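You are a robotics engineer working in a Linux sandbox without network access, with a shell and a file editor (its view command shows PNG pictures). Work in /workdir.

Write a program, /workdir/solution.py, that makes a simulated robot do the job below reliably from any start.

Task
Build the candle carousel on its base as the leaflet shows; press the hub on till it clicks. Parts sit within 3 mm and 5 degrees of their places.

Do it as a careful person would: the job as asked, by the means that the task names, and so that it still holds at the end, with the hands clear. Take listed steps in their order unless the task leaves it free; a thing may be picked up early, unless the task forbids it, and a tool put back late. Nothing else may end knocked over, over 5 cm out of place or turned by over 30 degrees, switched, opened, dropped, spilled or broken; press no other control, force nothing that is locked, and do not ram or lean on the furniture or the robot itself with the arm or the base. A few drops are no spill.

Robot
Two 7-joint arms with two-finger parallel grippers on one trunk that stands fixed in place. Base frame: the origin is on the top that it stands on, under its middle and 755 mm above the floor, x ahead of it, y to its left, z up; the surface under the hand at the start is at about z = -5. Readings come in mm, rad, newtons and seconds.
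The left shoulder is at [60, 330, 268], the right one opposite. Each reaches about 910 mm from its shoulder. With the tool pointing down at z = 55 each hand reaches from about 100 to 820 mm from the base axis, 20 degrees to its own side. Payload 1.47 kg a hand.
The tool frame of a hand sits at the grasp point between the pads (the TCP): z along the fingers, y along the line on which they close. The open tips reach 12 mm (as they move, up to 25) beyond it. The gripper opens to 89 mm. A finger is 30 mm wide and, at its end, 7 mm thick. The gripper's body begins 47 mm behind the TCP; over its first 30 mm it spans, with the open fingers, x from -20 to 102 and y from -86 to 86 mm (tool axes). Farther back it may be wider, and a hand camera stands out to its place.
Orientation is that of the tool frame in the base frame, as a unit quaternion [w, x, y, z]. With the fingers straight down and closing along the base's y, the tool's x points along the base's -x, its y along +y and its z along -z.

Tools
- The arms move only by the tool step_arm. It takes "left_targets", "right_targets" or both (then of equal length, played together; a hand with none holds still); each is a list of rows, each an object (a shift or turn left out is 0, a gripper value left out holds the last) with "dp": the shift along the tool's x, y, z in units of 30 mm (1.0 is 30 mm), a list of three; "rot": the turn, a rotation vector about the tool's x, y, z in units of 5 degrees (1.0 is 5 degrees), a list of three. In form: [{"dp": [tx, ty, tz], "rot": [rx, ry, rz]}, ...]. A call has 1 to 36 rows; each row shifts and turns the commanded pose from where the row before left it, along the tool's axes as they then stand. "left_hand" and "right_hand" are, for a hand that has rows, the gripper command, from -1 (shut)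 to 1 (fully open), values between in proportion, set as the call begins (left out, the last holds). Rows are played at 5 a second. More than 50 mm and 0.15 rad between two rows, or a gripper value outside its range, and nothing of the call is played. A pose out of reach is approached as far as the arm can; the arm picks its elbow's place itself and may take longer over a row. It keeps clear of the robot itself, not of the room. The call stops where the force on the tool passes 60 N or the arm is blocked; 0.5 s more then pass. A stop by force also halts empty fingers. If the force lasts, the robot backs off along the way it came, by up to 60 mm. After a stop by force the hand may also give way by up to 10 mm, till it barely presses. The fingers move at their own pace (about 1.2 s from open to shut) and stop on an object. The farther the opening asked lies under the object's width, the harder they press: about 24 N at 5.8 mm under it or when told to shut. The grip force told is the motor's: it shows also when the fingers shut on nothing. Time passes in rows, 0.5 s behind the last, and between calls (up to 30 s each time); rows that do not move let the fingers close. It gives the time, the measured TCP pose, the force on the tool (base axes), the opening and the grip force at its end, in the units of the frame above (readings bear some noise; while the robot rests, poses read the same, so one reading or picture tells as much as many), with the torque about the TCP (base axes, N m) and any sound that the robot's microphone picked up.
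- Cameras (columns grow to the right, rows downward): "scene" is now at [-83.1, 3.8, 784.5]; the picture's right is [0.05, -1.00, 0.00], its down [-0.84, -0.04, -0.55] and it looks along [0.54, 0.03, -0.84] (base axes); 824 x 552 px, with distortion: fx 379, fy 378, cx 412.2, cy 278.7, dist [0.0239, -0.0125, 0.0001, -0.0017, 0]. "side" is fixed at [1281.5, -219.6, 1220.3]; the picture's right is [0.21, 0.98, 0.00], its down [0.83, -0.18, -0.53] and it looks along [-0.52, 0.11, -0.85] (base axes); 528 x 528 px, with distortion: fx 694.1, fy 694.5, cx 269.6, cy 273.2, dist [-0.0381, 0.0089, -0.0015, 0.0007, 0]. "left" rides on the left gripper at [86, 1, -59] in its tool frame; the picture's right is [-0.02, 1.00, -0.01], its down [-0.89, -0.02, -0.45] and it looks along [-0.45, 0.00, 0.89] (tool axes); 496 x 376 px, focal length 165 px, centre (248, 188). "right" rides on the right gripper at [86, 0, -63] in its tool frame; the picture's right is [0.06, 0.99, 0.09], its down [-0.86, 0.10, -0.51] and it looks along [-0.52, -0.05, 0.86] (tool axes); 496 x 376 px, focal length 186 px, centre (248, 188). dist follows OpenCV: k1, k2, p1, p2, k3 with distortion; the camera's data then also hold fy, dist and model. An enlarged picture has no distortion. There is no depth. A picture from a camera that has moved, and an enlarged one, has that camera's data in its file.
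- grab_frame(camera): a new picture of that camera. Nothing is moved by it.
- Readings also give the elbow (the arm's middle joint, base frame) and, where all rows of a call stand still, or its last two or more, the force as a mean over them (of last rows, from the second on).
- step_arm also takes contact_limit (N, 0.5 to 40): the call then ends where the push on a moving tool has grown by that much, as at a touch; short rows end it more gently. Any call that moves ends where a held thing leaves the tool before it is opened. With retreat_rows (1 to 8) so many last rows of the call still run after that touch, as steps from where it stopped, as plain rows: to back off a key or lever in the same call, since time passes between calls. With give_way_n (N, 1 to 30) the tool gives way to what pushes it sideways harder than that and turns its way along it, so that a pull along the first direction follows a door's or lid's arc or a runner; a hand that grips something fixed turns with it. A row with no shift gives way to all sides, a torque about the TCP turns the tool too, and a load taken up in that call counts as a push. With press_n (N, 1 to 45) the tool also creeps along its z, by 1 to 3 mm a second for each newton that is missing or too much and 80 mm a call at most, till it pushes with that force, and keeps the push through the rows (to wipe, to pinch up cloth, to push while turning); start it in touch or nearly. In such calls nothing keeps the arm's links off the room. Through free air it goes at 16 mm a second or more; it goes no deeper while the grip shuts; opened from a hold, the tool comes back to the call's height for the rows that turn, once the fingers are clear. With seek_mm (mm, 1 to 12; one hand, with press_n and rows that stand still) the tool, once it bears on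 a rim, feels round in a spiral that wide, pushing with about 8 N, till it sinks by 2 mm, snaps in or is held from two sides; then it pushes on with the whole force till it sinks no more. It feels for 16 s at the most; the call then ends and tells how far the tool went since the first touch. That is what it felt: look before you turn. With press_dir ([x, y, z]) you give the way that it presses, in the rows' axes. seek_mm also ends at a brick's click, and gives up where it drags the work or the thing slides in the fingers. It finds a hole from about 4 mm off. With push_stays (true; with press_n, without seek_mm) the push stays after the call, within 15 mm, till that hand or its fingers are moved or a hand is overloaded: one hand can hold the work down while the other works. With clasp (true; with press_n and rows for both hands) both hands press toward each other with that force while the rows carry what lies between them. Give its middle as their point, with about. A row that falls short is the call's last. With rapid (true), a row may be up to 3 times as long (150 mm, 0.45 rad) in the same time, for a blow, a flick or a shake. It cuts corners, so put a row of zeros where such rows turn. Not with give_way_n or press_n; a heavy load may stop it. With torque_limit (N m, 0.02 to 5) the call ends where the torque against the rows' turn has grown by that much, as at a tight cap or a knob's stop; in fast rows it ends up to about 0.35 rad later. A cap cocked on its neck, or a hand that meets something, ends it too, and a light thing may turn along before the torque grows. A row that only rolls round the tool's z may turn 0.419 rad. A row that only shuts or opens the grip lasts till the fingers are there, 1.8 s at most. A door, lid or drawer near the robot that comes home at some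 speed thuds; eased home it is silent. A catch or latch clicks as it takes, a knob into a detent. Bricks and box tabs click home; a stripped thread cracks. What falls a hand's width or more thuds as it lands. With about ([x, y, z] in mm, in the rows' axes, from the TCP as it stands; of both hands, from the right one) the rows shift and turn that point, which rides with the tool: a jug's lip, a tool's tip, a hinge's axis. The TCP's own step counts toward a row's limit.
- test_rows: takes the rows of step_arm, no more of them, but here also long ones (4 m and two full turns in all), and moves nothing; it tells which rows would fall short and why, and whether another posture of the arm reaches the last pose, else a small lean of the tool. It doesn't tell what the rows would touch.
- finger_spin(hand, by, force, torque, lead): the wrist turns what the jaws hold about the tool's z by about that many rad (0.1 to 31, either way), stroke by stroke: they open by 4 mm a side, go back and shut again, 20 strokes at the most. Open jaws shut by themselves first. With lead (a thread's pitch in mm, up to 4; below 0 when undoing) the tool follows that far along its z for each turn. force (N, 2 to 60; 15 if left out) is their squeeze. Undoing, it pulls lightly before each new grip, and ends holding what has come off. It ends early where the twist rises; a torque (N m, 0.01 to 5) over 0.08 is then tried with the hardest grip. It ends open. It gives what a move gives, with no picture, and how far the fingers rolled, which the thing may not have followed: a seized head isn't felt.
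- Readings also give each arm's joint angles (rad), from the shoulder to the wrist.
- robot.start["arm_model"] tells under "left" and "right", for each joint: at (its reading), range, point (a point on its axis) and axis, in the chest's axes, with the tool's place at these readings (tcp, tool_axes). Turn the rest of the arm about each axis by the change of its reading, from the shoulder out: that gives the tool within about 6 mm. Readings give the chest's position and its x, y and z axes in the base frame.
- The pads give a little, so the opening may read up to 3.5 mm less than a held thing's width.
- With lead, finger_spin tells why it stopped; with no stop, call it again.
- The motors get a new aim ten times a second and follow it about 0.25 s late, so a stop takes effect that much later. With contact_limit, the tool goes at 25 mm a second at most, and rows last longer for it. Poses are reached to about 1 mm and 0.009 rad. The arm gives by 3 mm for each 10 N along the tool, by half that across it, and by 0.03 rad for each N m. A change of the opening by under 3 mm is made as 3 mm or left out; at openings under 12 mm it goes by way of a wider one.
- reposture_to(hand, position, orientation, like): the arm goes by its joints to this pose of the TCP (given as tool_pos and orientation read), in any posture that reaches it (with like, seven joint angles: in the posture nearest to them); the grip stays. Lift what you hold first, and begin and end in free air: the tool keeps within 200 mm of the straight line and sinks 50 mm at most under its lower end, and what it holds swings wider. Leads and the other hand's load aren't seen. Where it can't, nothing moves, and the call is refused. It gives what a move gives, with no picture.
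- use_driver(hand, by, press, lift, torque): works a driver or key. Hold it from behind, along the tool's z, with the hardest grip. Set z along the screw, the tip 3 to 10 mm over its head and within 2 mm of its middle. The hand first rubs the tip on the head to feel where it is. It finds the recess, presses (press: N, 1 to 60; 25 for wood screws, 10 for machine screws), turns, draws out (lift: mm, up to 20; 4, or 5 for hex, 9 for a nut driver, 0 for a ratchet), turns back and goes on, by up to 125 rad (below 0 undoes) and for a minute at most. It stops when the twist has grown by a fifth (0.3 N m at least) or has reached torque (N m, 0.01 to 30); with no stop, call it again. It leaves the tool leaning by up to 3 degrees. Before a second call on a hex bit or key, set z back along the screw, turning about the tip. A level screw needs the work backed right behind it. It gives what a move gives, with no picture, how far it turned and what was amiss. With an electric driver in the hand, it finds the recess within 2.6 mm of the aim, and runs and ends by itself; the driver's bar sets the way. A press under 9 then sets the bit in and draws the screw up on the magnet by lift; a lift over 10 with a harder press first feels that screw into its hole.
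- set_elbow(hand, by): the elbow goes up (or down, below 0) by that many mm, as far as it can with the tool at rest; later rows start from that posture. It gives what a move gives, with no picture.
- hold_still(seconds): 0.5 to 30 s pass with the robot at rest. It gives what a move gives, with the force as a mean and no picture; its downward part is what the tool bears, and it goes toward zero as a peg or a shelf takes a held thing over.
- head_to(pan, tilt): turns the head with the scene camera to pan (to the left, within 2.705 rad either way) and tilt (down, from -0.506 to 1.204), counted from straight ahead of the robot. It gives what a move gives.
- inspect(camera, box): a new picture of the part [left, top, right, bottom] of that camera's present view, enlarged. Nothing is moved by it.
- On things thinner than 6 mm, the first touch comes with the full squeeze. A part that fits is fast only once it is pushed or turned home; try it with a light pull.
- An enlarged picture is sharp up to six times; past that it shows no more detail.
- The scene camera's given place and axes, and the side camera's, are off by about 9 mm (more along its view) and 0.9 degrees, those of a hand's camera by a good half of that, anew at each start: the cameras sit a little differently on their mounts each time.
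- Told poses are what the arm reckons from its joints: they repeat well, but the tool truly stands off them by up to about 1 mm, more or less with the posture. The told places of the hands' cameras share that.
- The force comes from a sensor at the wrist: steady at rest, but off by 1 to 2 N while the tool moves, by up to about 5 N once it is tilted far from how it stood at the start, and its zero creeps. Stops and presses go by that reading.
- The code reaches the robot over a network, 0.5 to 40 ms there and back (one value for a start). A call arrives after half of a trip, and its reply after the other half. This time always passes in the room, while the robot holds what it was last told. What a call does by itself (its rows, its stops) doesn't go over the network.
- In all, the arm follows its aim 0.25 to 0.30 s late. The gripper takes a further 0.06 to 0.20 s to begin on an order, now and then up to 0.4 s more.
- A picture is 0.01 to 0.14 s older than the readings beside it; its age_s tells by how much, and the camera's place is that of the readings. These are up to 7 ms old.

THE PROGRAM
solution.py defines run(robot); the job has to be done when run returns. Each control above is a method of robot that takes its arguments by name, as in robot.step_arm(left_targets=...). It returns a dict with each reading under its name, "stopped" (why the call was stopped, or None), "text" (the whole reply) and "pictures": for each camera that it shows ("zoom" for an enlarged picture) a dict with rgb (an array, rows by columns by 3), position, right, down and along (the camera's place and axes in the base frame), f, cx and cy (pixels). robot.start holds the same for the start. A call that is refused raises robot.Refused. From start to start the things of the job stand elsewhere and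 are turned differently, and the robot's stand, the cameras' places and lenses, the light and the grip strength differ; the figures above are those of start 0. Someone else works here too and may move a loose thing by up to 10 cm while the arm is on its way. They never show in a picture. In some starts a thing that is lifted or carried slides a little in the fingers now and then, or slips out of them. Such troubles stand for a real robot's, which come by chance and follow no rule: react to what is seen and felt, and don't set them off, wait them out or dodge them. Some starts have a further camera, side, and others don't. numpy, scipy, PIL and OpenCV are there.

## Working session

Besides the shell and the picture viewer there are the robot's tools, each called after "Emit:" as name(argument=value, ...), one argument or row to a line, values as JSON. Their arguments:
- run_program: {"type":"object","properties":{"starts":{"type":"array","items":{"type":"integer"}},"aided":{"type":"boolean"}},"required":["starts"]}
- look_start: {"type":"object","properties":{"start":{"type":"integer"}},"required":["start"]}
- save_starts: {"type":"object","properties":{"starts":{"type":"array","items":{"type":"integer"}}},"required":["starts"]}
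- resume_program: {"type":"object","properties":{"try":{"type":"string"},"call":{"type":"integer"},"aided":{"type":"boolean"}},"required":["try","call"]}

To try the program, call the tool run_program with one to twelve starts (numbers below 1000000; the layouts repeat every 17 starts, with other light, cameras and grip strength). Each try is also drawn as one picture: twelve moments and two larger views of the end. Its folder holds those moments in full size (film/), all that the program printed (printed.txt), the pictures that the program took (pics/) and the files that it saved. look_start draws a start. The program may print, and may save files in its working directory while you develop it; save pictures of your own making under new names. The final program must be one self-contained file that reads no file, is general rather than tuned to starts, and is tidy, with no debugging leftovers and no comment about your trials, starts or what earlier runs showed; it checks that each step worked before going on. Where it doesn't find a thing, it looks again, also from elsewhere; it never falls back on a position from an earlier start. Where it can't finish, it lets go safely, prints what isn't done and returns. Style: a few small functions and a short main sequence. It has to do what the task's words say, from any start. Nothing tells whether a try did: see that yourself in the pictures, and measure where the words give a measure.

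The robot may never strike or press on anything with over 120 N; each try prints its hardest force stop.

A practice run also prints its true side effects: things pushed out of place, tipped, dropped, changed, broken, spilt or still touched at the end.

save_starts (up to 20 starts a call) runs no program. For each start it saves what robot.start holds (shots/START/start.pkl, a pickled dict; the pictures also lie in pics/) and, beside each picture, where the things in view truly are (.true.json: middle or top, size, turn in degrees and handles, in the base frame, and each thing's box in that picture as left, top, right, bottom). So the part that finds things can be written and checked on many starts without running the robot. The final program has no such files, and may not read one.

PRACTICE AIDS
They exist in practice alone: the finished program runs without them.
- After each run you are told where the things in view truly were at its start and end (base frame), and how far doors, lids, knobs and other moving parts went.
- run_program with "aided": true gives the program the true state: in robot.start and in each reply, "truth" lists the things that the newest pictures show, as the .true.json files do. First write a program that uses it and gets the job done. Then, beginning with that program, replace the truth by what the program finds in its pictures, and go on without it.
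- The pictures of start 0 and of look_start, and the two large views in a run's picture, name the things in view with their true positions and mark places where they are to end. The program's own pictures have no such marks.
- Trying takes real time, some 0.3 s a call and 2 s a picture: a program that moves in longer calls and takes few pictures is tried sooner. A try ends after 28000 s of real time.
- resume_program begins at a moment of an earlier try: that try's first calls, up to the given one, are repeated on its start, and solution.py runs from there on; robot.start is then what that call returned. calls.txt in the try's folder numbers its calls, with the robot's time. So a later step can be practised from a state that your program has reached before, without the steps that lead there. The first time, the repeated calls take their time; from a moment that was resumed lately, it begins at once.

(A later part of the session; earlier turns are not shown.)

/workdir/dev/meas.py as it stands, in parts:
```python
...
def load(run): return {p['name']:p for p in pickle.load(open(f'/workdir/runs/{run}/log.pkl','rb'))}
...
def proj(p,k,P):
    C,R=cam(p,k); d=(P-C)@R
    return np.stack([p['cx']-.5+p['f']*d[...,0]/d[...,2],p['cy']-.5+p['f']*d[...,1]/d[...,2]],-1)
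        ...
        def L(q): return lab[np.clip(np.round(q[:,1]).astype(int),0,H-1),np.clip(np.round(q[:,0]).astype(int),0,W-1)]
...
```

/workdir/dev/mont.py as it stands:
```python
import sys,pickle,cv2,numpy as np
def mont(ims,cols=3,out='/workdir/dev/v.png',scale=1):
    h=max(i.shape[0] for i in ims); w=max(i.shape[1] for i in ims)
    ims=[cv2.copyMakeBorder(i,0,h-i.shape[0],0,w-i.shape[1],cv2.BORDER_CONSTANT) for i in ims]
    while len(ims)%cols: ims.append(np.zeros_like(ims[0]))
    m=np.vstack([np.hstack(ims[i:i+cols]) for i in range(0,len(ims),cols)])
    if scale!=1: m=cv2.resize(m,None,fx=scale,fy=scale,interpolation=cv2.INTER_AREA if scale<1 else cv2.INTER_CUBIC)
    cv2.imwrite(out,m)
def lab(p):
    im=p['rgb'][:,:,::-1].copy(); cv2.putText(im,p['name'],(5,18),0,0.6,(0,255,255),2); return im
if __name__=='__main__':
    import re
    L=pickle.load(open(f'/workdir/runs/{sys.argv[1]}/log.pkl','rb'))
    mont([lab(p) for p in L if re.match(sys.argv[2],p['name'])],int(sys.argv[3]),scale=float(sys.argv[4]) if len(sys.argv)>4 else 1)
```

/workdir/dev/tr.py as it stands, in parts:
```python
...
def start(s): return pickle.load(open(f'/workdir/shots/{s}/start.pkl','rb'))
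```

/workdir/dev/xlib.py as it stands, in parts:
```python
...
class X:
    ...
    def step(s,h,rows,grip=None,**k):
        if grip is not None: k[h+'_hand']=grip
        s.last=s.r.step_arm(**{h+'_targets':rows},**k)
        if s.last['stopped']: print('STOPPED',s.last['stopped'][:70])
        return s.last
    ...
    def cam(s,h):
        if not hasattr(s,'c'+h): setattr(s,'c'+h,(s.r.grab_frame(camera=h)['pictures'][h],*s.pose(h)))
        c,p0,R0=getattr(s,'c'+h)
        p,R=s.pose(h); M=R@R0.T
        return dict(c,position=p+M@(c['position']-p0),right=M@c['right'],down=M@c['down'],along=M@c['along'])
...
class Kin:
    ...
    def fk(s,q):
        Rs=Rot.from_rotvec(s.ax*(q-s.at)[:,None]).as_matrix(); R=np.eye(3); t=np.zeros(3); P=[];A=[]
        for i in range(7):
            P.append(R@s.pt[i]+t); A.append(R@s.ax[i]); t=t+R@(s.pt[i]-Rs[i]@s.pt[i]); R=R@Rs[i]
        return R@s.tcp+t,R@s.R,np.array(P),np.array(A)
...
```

View /workdir/dev/v.png

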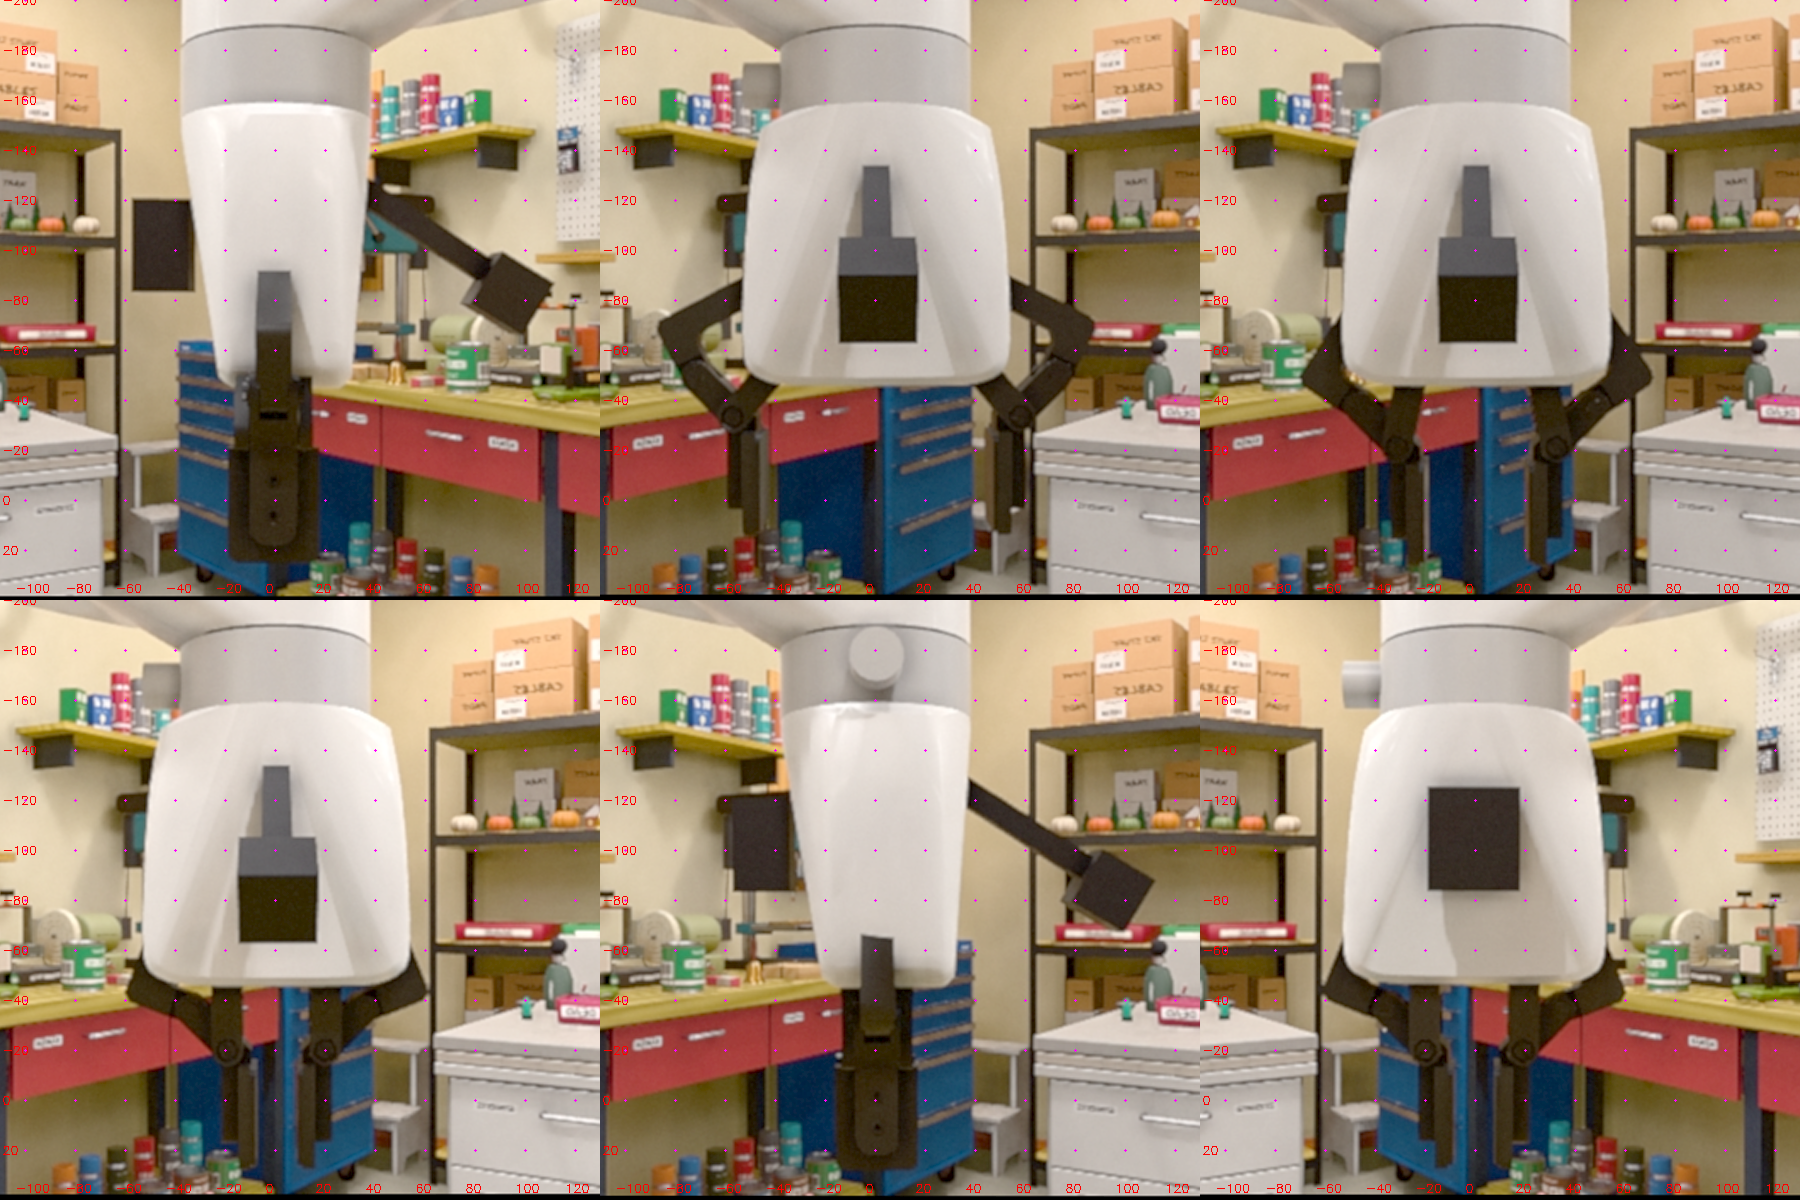

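```bash
cd /workdir/dev; cat > m11.py <<'E'
from meas import *
import xlib,tr
G=load('015_start0'); kl=np.load('kleft0b.npy'); st=tr.start(0); K=xlib.Kin(st,'right')
def links(q):
    """frames of links, such that coordinates are those of the zero posture relative to the shoulder"""
    def chain(q):
        Rs=Rot.from_rotvec(K.ax*(q-K.at)[:,None]).as_matrix(); T=np.eye(4); out=[]
        for i in range(7):
            S=np.eye(4); S[:3,:3]=Rs[i]; S[:3,3]=K.pt[i]-Rs[i]@K.pt[i]; T=T@S; out.append(T)
        return out
    O=np.eye(4); O[:3,3]=K.pt[0]
    return [a@np.linalg.inv(b)@O for a,b in zip(chain(np.array(q)),chain(np.zeros(7)))]
t,R,P,A=K.fk(np.zeros(7)); print(P-K.pt[0],A,t-K.pt[0],R)
t,R,P,A=xlib.Kin(st,'left').fk(np.zeros(7)); print(P-xlib.Kin(st,'left').pt[0],A,R)
# link, from, to, r
CAP=[(0,(0,0,-110),(0,0,0),48),(1,(0,0,0),(0,70,0),48),(1,(0,70,0),(0,60,70),44),(1,(0,60,70),(0,0,150),44),(1,(0,0,150),(0,0,230),44),
(2,(0,0,230),(52,0,293),44),(3,(52,0,293),(52,-62,293),44),(3,(52,-62,293),(110,-30,220),40),(3,(110,-30,220),(130,0,130),40),(4,(130,0,130),(130,0,70),40),(4,(130,0,70),(130,55,-10),38),(4,(130,55,-10),(130,55,-50),38),
(5,(130,50,-50),(130,0,-50),40),(5,(130,0,-50),(206,0,-50),40),(5,(206,0,-40),(206,0,-120),40)]
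def show(p,k,q):
    im=p['rgb'][:,:,::-1].copy(); L=links(q); C,Rc=cam(p,k)
    for l,a,b,r in CAP:
        for s in (0,.5,1):
            c=L[l][:3,:3]@(np.array(a)*(1-s)+np.array(b)*s)+L[l][:3,3]; d=c-C; D=np.linalg.norm(d); d/=D
            u=np.cross(d,[0,0,1]); u/=np.linalg.norm(u); v=np.cross(d,u); an=np.arange(32)*np.pi/16
            uv=proj(p,k,c+r*(np.cos(an)[:,None]*u+np.sin(an)[:,None]*v)); cv2.polylines(im,[uv.round().astype(np.int32)],True,[(255,0,0),(0,0,255),(0,160,0)][l%3],1)
    return im
ims=[show(G[n],kl,G[n]['oq']) for n in('arm0','arm1','sh0','sh1')]+[show(G['side'],np.zeros(6),G['side']['oq']),show(G['scene'],np.zeros(6),G['scene']['oq'])[:,300:]]
print(G['arm0']['oq'])
mont([cv2.resize(i,None,fx=1.2,fy=1.2) for i in ims],3)
E
python3 m11.py
```

```text
[[   0.      0.      0.  ]
 [   0.      0.      0.  ]
 [  -0.     -0.02  293.02]
 [  52.54    0.05  293.03]
 [ -24.91   -0.06  635.49]
 [ -24.91   -0.06  635.49]
 [-100.9     0.02  732.43]] [[ 0.  0.  1.]
 [-0.  1.  0.]
 [-0. -0.  1.]
 [-0.  1. -0.]
 [ 0.  0.  1.]
 [-0.  1. -0.]
 [ 0.  0.  1.]] [-100.9     0.11  882.23] [[-1.  0.  0.]
 [-0. -1.  0.]
 [ 0.  0.  1.]]
[[   0.      0.      0.  ]
 [  -0.      0.      0.  ]
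 [  -0.04    0.03  293.06]
 [  52.47    0.01  292.99]
 [ -25.05   -0.03  635.51]
 [ -25.05   -0.03  635.51]
 [-101.07   -0.02  732.43]] [[ 0.  0. -1.]
 [-0.  1.  0.]
 [ 0.  0. -1.]
 [-0.  1.  0.]
 [ 0.  0. -1.]
 [-0.  1.  0.]
 [ 0. -0. -1.]] [[-1.  0. -0.]
 [-0. -1.  0.]
 [-0.  0.  1.]]
[-0.244, 0.408, 0.298, 1.602, -0.129, 1.154, -3.056]
```

View /workdir/dev/v.png

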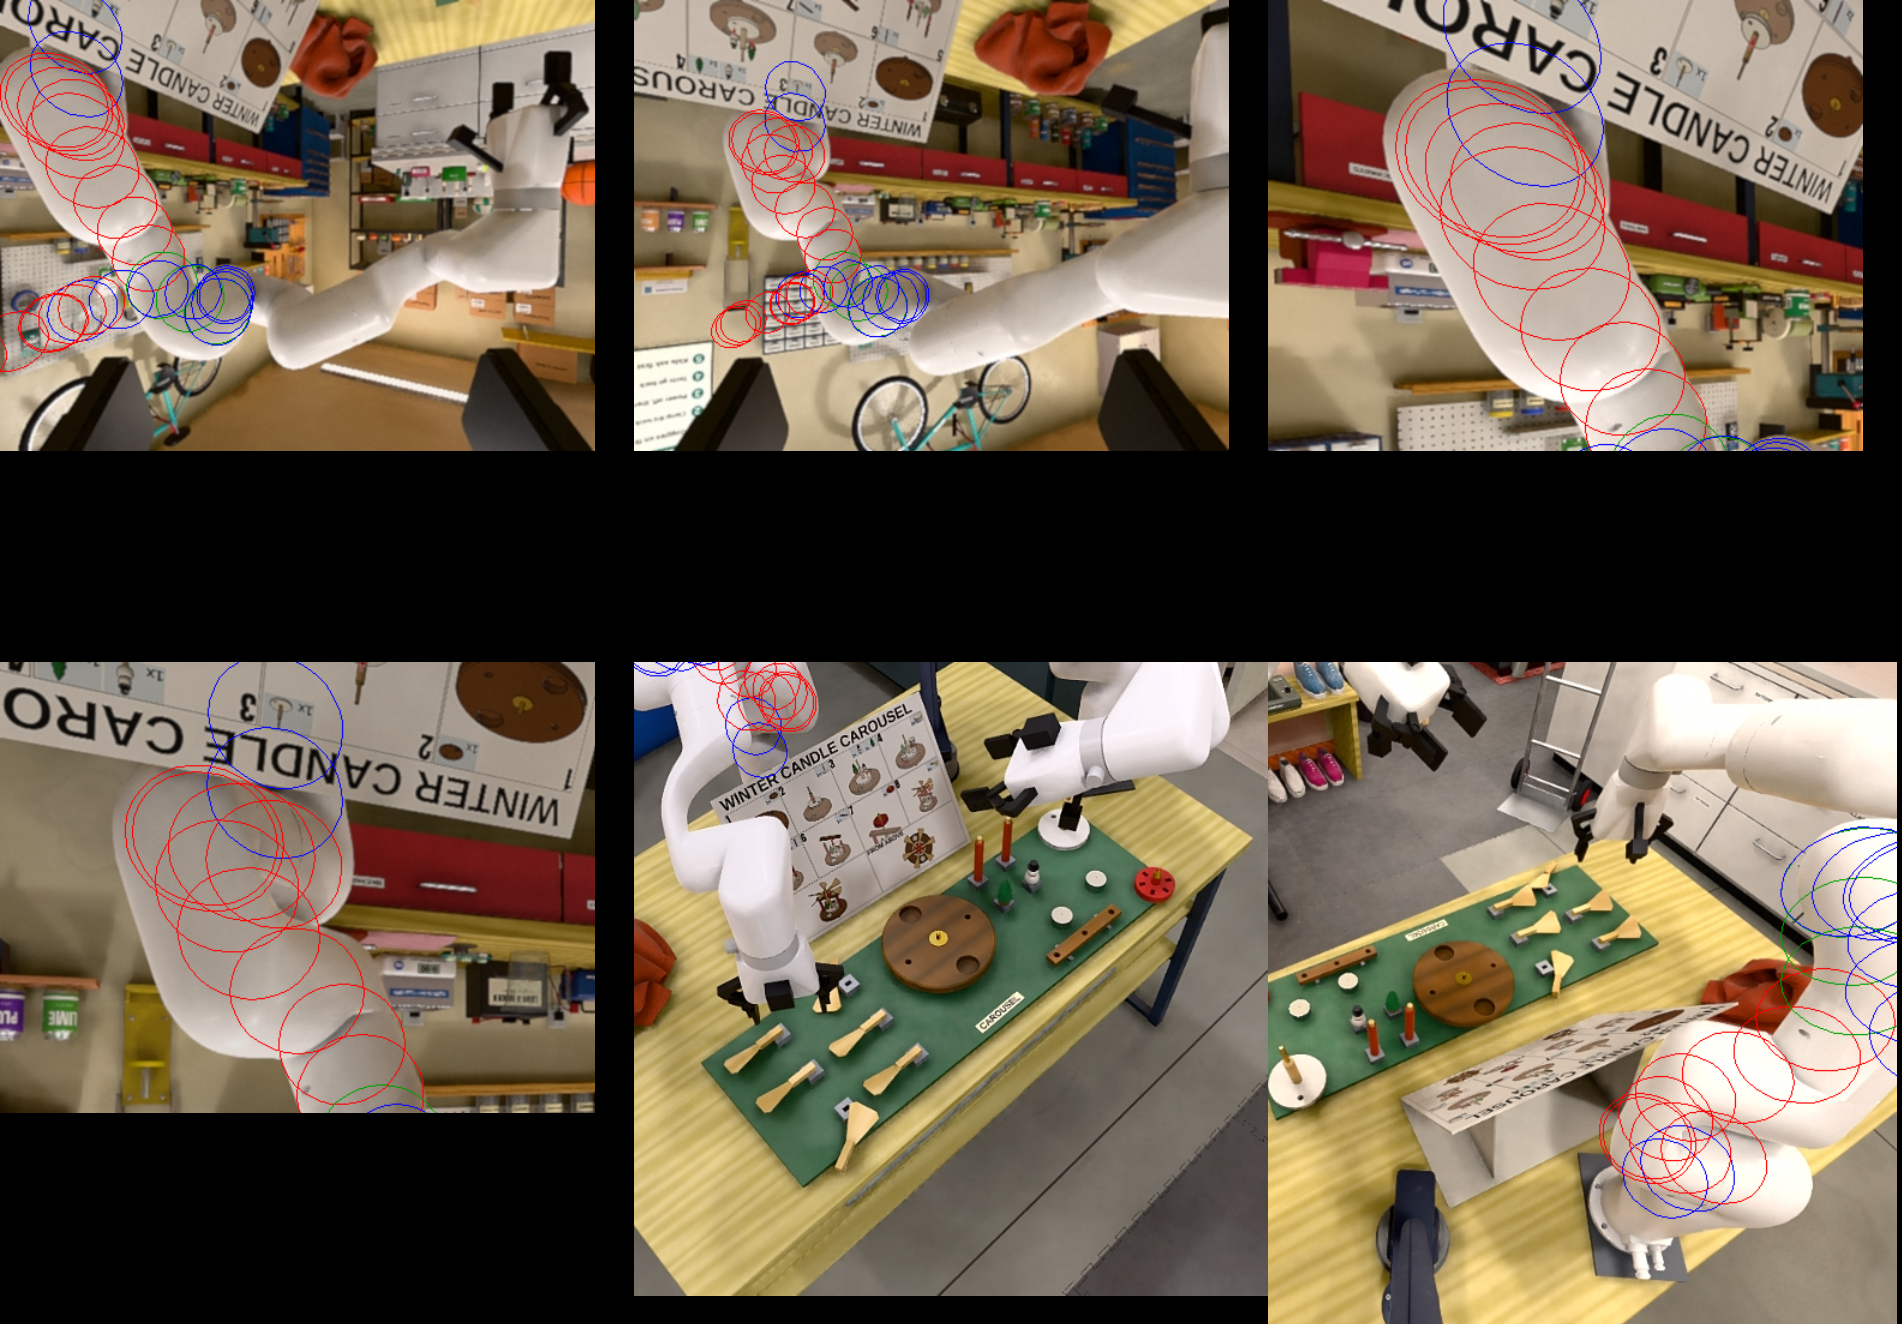

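```bash
cd /workdir/dev; python3 - <<'E'
s=open('m11.py').read()
a=s.index('CAP=['); b=s.index('def show')
s=s[:a]+'''CAP=[(0,(0,0,-110),(0,0,0),48),(0,(0,0,0),(0,-25,0),48),(1,(0,0,0),(0,78,0),48),(1,(0,78,0),(0,65,115),46),(1,(0,65,115),(0,0,150),46),(2,(0,0,150),(0,0,215),44),
(2,(0,0,215),(52,-25,293),44),(3,(52,-25,293),(52,65,293),44),(3,(52,65,293),(-20,55,385),44),(3,(-20,55,385),(-25,0,430),42),(4,(-25,0,430),(-25,0,520),40),(4,(-25,0,520),(-25,-55,590),34),(4,(-25,-55,590),(-25,-55,635),38),
(5,(-25,-50,635),(-25,30,635),40),(5,(-25,0,635),(-101,0,625),40),(5,(-101,0,625),(-101,0,700),40)]
'''+s[b:]
s=s.replace("mont([cv2","ims+=[show(dict(tr.start(i)['pictures']['scene']),np.zeros(6),tr.start(i)['right_joint angles'])[:,300:] for i in (0,)]+[show(dict(tr.start(i)['pictures']['side']),np.zeros(6),tr.start(i)['right_joint angles']) for i in (0,3)]\nmont([cv2").replace('fx=1.2,fy=1.2','fx=1,fy=1')
open('m11.py','w').write(s)
E
python3 m11.py >/dev/null
```

```text
(no output)
```

View /workdir/dev/v.png

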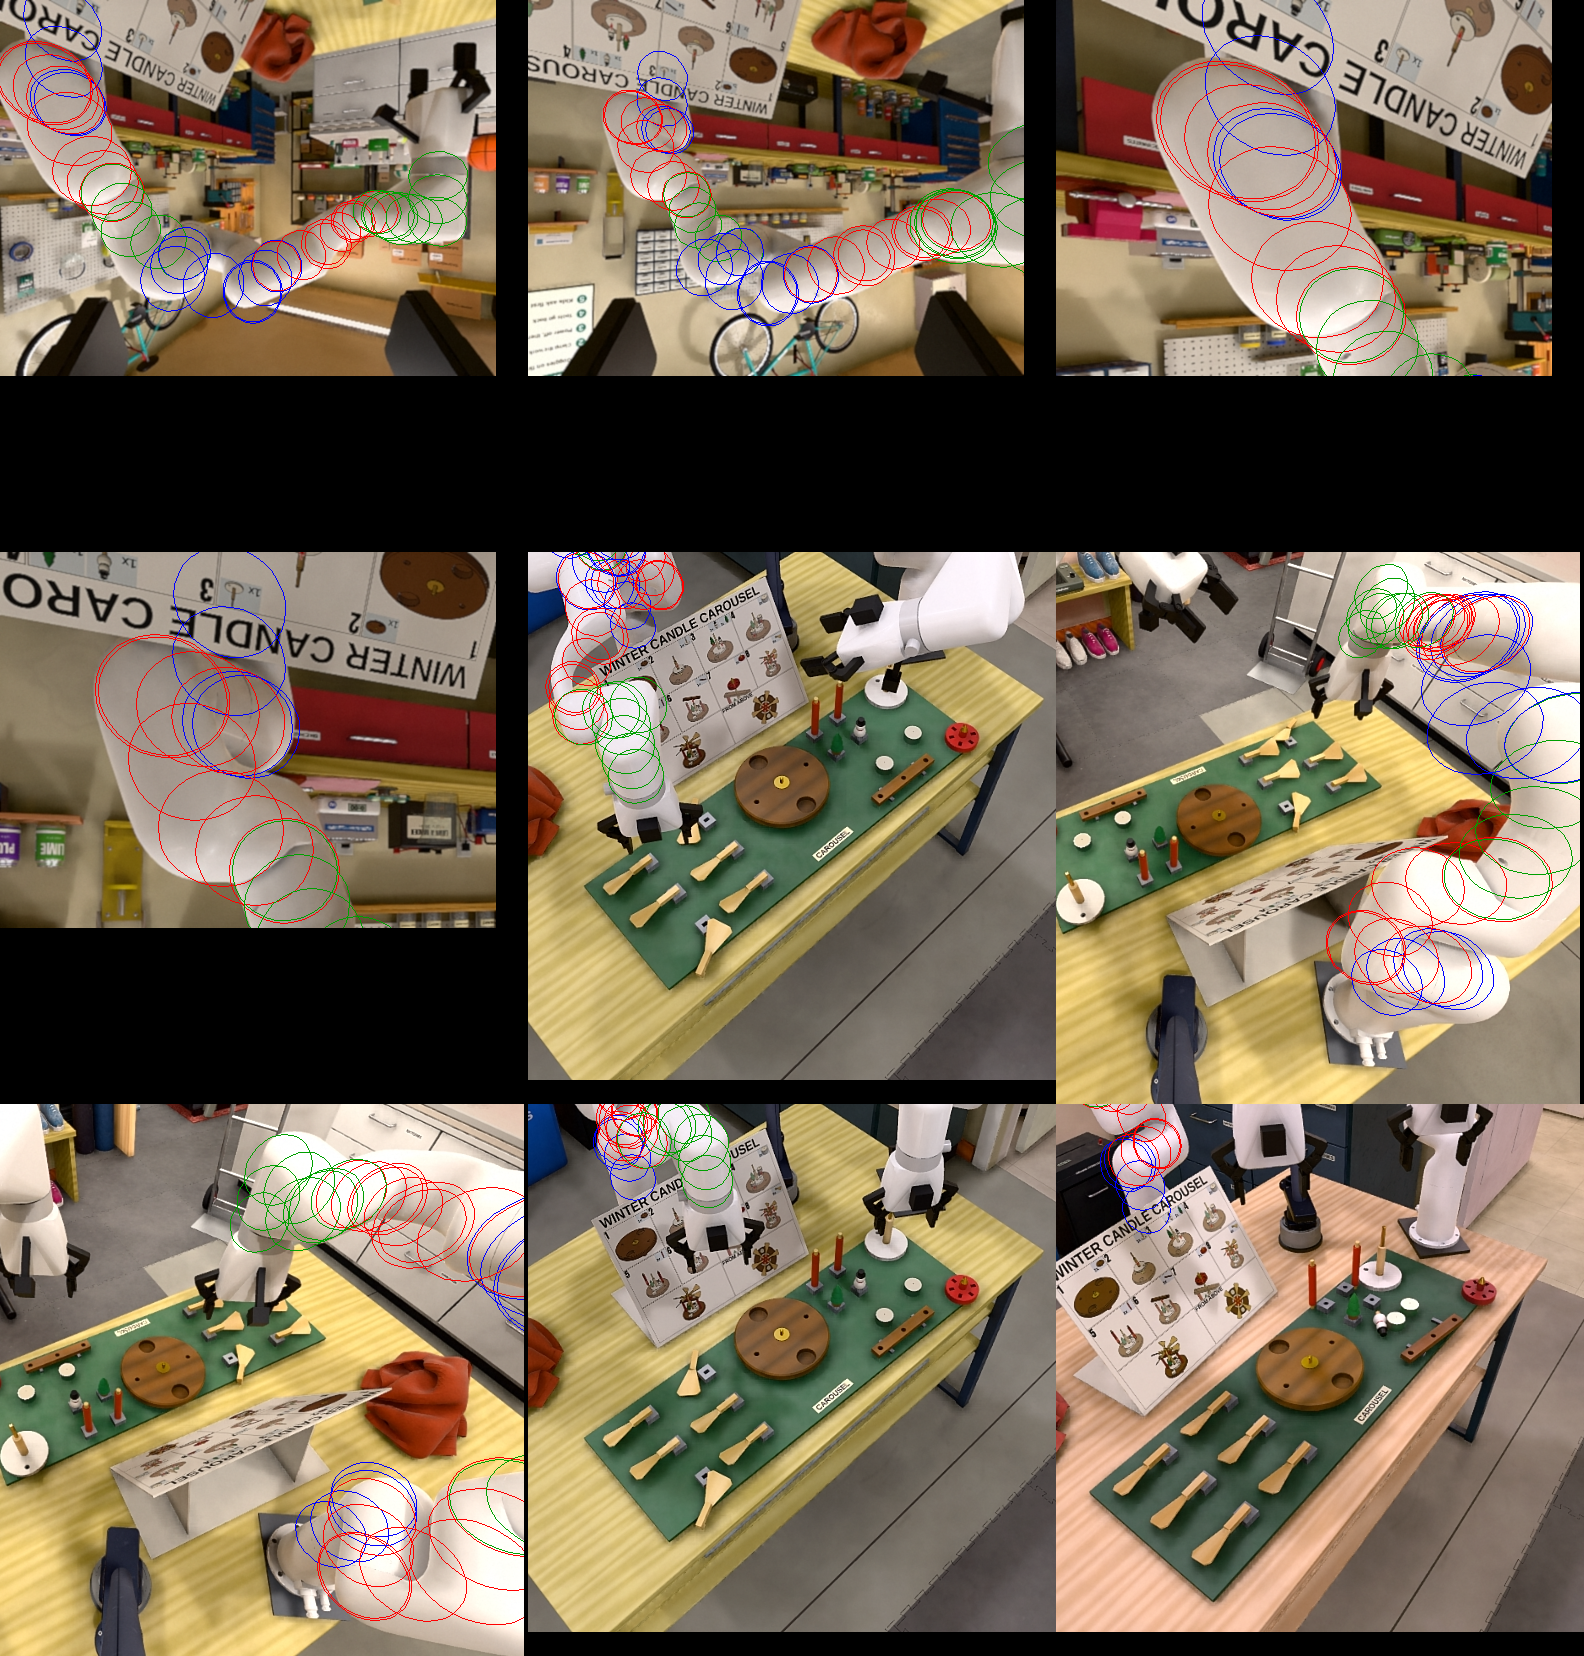

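```bash
mkdir -p /workdir/dev/src; cd /workdir/dev
cat > src/a_geometry.py <<'E'
"""Builds the candle carousel on its base, in the order of the leaflet.

Each part is a set of convex pieces. The same pieces are matched to the edges in the pictures and
serve to keep the hands clear. Lengths are in mm and poses are 4 x 4 matrices in the base frame.
"""
import functools
import itertools

import cv2
import numpy as np
from numpy.linalg import inv, norm
from scipy.spatial import ConvexHull
from scipy.spatial.transform import Rotation


class Setback(Exception):
    """A step did not work; it may be tried again."""


# ---------------------------------------------------------------- poses

STILL = np.eye(4)


def pose_of(position, rotation=STILL[:3, :3]):
    pose = np.eye(4)
    pose[:3, :3], pose[:3, 3] = rotation, position
    return pose


def shift(x=0.0, y=0.0, z=0.0):
    return pose_of((x, y, z))


def turn(axis, degrees):
    i, j = {'x': (1, 2), 'y': (2, 0), 'z': (0, 1)}[axis]
    pose, angle = np.eye(4), np.radians(degrees)
    pose[i, i] = pose[j, j] = np.cos(angle)
    pose[j, i], pose[i, j] = np.sin(angle), -np.sin(angle)
    return pose


def twist(step):
    """The pose for a shift and a rotation vector."""
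    return pose_of(step[:3], Rotation.from_rotvec(step[3:]).as_matrix())


def rotation_vector(pose):
    return Rotation.from_matrix(pose[:3, :3]).as_rotvec()


def place_points(pose, points):
    return np.asarray(points) @ pose[:3, :3].T + pose[:3, 3]


def unit(vectors):
    return vectors / (norm(vectors, axis=-1, keepdims=True) + 1e-12)


def degrees_between(a, b):
    return np.degrees(np.arccos(np.clip(unit(a) @ unit(b), -1, 1)))


def heading(vector):
    return np.degrees(np.arctan2(vector[1], vector[0]))


def wrap(angle, period=360):
    return (angle + period / 2) % period - period / 2


def distance(a, b):
    return norm(a[:3, 3] - b[:3, 3])


def tilt_of(pose):
    return degrees_between(pose[:3, 2], STILL[:3, 2])


# ---------------------------------------------------------------- shapes

def box(x0, x1, y0, y1, z0, z1):
    return np.array(list(itertools.product((x0, x1), (y0, y1), (z0, z1))), float)


def lathe(*profile, x=0.0, y=0.0):
    """Corners of a solid of revolution through the given (radius, height) pairs."""
    count = 4 * int(3 + 1.6 * np.sqrt(max(radius for radius, _ in profile)))
    angles = np.arange(count) * 2 * np.pi / count
    return np.vstack([np.c_[x + radius * np.cos(angles), y + radius * np.sin(angles), np.full(count, z)]
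                      for radius, z in profile])


def spot(radius, z, x=0.0, y=0.0):
    """A round mark on a level face, such as the mouth of a hole."""
    return lathe((radius, z - 0.02), (radius, z + 0.02), x=x, y=y)


def hull_of(corners):
    """Face planes and true edges (two ends, two faces) of the convex hull."""
    hull = ConvexHull(corners)
    planes, face = np.unique(hull.equations.round(6) + 0.0, axis=0, return_inverse=True)
    edges = [(*np.delete(triangle, k), face[i], face[j]) for i, triangle in enumerate(hull.simplices)
             for k, j in enumerate(hull.neighbors[i]) if face[i] < face[j]]
    edges = np.array(edges)
    return planes, corners[edges[:, :2]], edges[:, 2:]


def along_edges(ends, step):
    """Evenly spread points on the edges, with the edge of each."""
    lengths = norm(ends[:, 1] - ends[:, 0], axis=1)
    passed = np.cumsum(lengths)
    marks = np.arange(step / 2, passed[-1], step)
    edge = np.searchsorted(passed, marks)
    share = ((passed[edge] - marks) / lengths[edge])[:, None]
    return ends[edge, 0] * share + ends[edge, 1] * (1 - share), edge


class Shape:
    """Convex pieces, each given as (colour, corners)."""

    def __init__(self, *pieces):
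        planes, ends, faces = zip(*(hull_of(corners) for _, corners in pieces))
        self.first = np.cumsum([0] + [len(p) for p in planes[:-1]])
        self.planes, self.ends = np.vstack(planes), np.vstack(ends)
        self.faces = np.vstack([f + first for f, first in zip(faces, self.first)])
        self.piece = np.repeat(np.arange(len(pieces)), [len(e) for e in ends])
        self.colours = np.array([colour for colour, _ in pieces])
        self.corners = np.vstack([corners for _, corners in pieces])
        self.middle = (self.corners.min(0) + self.corners.max(0)) / 2
        self.radius = norm(self.corners - self.middle, axis=1).max()

    @functools.cached_property
    def skin(self):
        points = np.vstack([self.corners, along_edges(self.ends, 2.0)[0]])
        return points[np.unique((points / 2.5).round(), axis=0, return_index=True)[1]]

    def heights(self, points):
        return points @ self.planes[:, :3].T + self.planes[:, 3]

    def gaps(self, points):
        """How far each point is at least from the shape; below zero inside it."""
        return np.maximum.reduceat(self.heights(points), self.first, axis=1).min(1)

    def crossed(self, eye, points, beyond=1.0):
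        """For each point and piece: does the line of sight pass through the piece?"""
        at_eye = self.heights(eye) + 0.3
        slope = self.heights(points) + 0.3 - at_eye + 1e-9
        meet = -at_eye / slope
        enter = np.maximum.reduceat(np.where(slope < 0, meet, 0), self.first, axis=1)
        leave = np.minimum.reduceat(np.where(slope > 0, meet, beyond), self.first, axis=1)
        return enter < np.minimum(leave, beyond)

    def outline(self, eye, step):
        """Points of the visible outline, with their outward directions and colours."""
        facing = self.heights(eye) > 0
        rim = np.flatnonzero(facing[self.faces[:, 0]] != facing[self.faces[:, 1]])
        points, edge = along_edges(self.ends[rim], step)
        edge = rim[edge]
        outward = unit(np.cross(self.ends[edge, 1] - self.ends[edge, 0], points - eye))
        bisector = self.planes[self.faces[edge], :3].sum(1)
        outward *= np.sign((outward * bisector).sum(1))[:, None]
        colours = self.colours[self.piece[edge]]
        blends = self.crossed(eye, points + outward, 9.0) & (colours[:, None] == self.colours)
        seen = ~self.crossed(eye, points).any(1) & ~blends.any(1)
        return points[seen], outward[seen], colours[seen]
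E
cat > src/b_parts.py <<'E'


def vane_blade():
    half = [(38, 8), (92, 26), (100, 18)]
    flat = [(x, side * y, z) for x, y in half for side in (-1, 1) for z in (-1.25, 1.25)]
    return place_points(shift(z=6) @ turn('x', 30), flat)


def easel_rib(y):
    return np.array([(x, y + side, z) for x, z in ((80, 3), (-60, 3), (-25, 190)) for side in (-1.5, 1.5)])


MAT_THICKNESS = 12
SHAPES = {
    'base': Shape(('brown', lathe((98, 8), (100, 10), (100, 28), (98, 30))),
                  ('brass', lathe((16, 30), (16, 32.5))),
                  ('brass', lathe((4, 32.5), (4, 47), (3, 48))),
                  *[('hole', spot(4.8, 30, x=x)) for x in (-70, 70)],
                  *[('hole', spot(19.8, 30, y=y)) for y in (-74.2, 74.2)]),
    'turntable': Shape(('white', lathe((49.3, 0), (50, 0.7), (50, 11.3), (49.3, 12))),
                       ('wood', lathe((9, 12), (9, 89))),
                       ('brass', lathe((4, 89), (4, 135), (3, 136))),
                       ('hole', spot(4.8, 12, x=34))),
    'snowman': Shape(('wood', lathe((3.8, 0), (4.5, 0.7), (4.5, 11))),
                     ('white', lathe((8, 11), (11.7, 14.5), (13.5, 20), (13.5, 23), (12, 28), (8.3, 32))),
                     ('white', lathe((8, 32), (10, 38), (10.4, 42), (9.5, 46), (7.5, 49))),
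                     ('black', lathe((10.3, 49), (10.3, 51.5))),
                     ('black', lathe((7, 51.5), (7, 63)))),
    'fir': Shape(('wood', lathe((3.8, 0), (4.5, 0.7), (4.5, 11))),
                 ('brown', lathe((10.5, 11), (10.5, 23))),
                 ('green', lathe((14, 23), (7, 39))),
                 ('green', lathe((12, 39), (5.7, 54))),
                 ('green', lathe((9, 54), (0.4, 73)))),
    'tealight': Shape(('metal', lathe((18.3, 0), (19, 0.7), (19, 21.5))), ('white', spot(18.7, 21.5))),
    'post': Shape(('wood', lathe((3.8, 0), (4.5, 0.7), (4.5, 12))),
                  ('red', lathe((7.3, 12), (8, 12.7), (8, 111.3), (7.3, 112))),
                  ('wood', lathe((4.5, 112), (4.5, 123.3), (3.8, 124)))),
    'beam': Shape(('brown', box(-85, 85, -12, 12, 0, 12)),
                  *[('hole', spot(5.15 if x else 4.5, z, x=x)) for x in (-70, 0, 70) for z in (0, 12)]),
    'hub': Shape(('red', lathe((36.3, 0), (37, 0.7), (37, 15.3), (36.3, 16))),
                 ('brass', lathe((8.5, 16), (8.5, 36), (0.6, 50))),
                 *[('hole', place_points(turn('z', angle), box(19.3, 30.7, -3.7, 3.7, z - 0.02, z + 0.02)))
                   for angle in range(0, 360, 60) for z in (0, 16)]),
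    'vane': Shape(('wood', box(-7, 40, -5.9, 5.9, 0, 11.8)), ('wood', vane_blade()),
                  ('wood', box(-5.4, 5.4, -3.4, 3.4, -14, 0))),
    'holder': Shape(('grey', box(-13, 13, -13, 13, 0, 16)), ('hole', spot(5, 16))),
    'mat': Shape(('mat', box(-450, 450, -140, 140, -MAT_THICKNESS, 0))),
    'easel': Shape(('white', place_points(shift(96) @ turn('y', -30), box(-4, 0, -210, 210, 2, 305))),
                   ('grey', box(-96, 96, -210, 210, 0, 3)), *[('grey', easel_rib(y)) for y in (-150, 150)]),
}
E
cat > lib.py <<'E'
import glob,pickle,sys,time,json
for _f in sorted(glob.glob('/workdir/dev/src/*.py')): exec(compile(open(_f).read(),_f,'exec'))
from mont import mont
np.set_printoptions(precision=2,suppress=True,linewidth=170)
def load(run): return {p['name']:p for p in pickle.load(open(f'/workdir/runs/{run}/log.pkl','rb'))}
E
python3 - <<'E'
import time; t=time.time()
from lib import *
print(time.time()-t)
for k,s in SHAPES.items():
    t=time.time(); o=s.outline(np.array([200,100,300.]),2); print(k,len(s.planes),len(s.ends),len(s.skin),len(o[0]),round(time.time()-t,4))
ims=[]
for s in (0,6):
    L=load(f'014_start{s}'); print({k:v for k,v in L['tile00'].items() if k not in('rgb','truth')})
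    ims+=[L[n]['rgb'][:,:,::-1] for n in('tile00','tile10')]
mont(ims,2)
E
```

```text
0.4812042713165283
base 454 1144 1825 542 0.0096
turntable 276 668 1377 332 0.0034
snowman 406 940 781 105 0.0021
fir 182 492 822 103 0.0016
tealight 112 288 426 139 0.0008
post 186 436 1020 158 0.0018
beam 162 444 424 253 0.0011
hub 276 620 942 293 0.0028
vane 20 42 307 155 0.0005
holder 32 84 116 84 0.0003
mat 6 12 1904 1180 0.0014
easel 22 42 2840 727 0.0035
{'position': array([-84.1, -11.5, 784.2]), 'right': array([-0.15, -0.99,  0.  ]), 'down': array([-0.83,  0.13, -0.54]), 'along': array([ 0.54, -0.08, -0.84]), 'f': 1132.7, 'cx': 721.0, 'cy': 503.4, 'age_s': 0.032, 'name': 'tile00', 'hand': 'scene'}
{'position': array([-84.3, -11.5, 784. ]), 'right': array([-0.15, -0.99,  0.  ]), 'down': array([-0.83,  0.13, -0.54]), 'along': array([ 0.53, -0.08, -0.84]), 'f': 1075.0, 'cx': 761.4, 'cy': 503.6, 'age_s': 0.127, 'name': 'tile00', 'hand': 'scene'}
```

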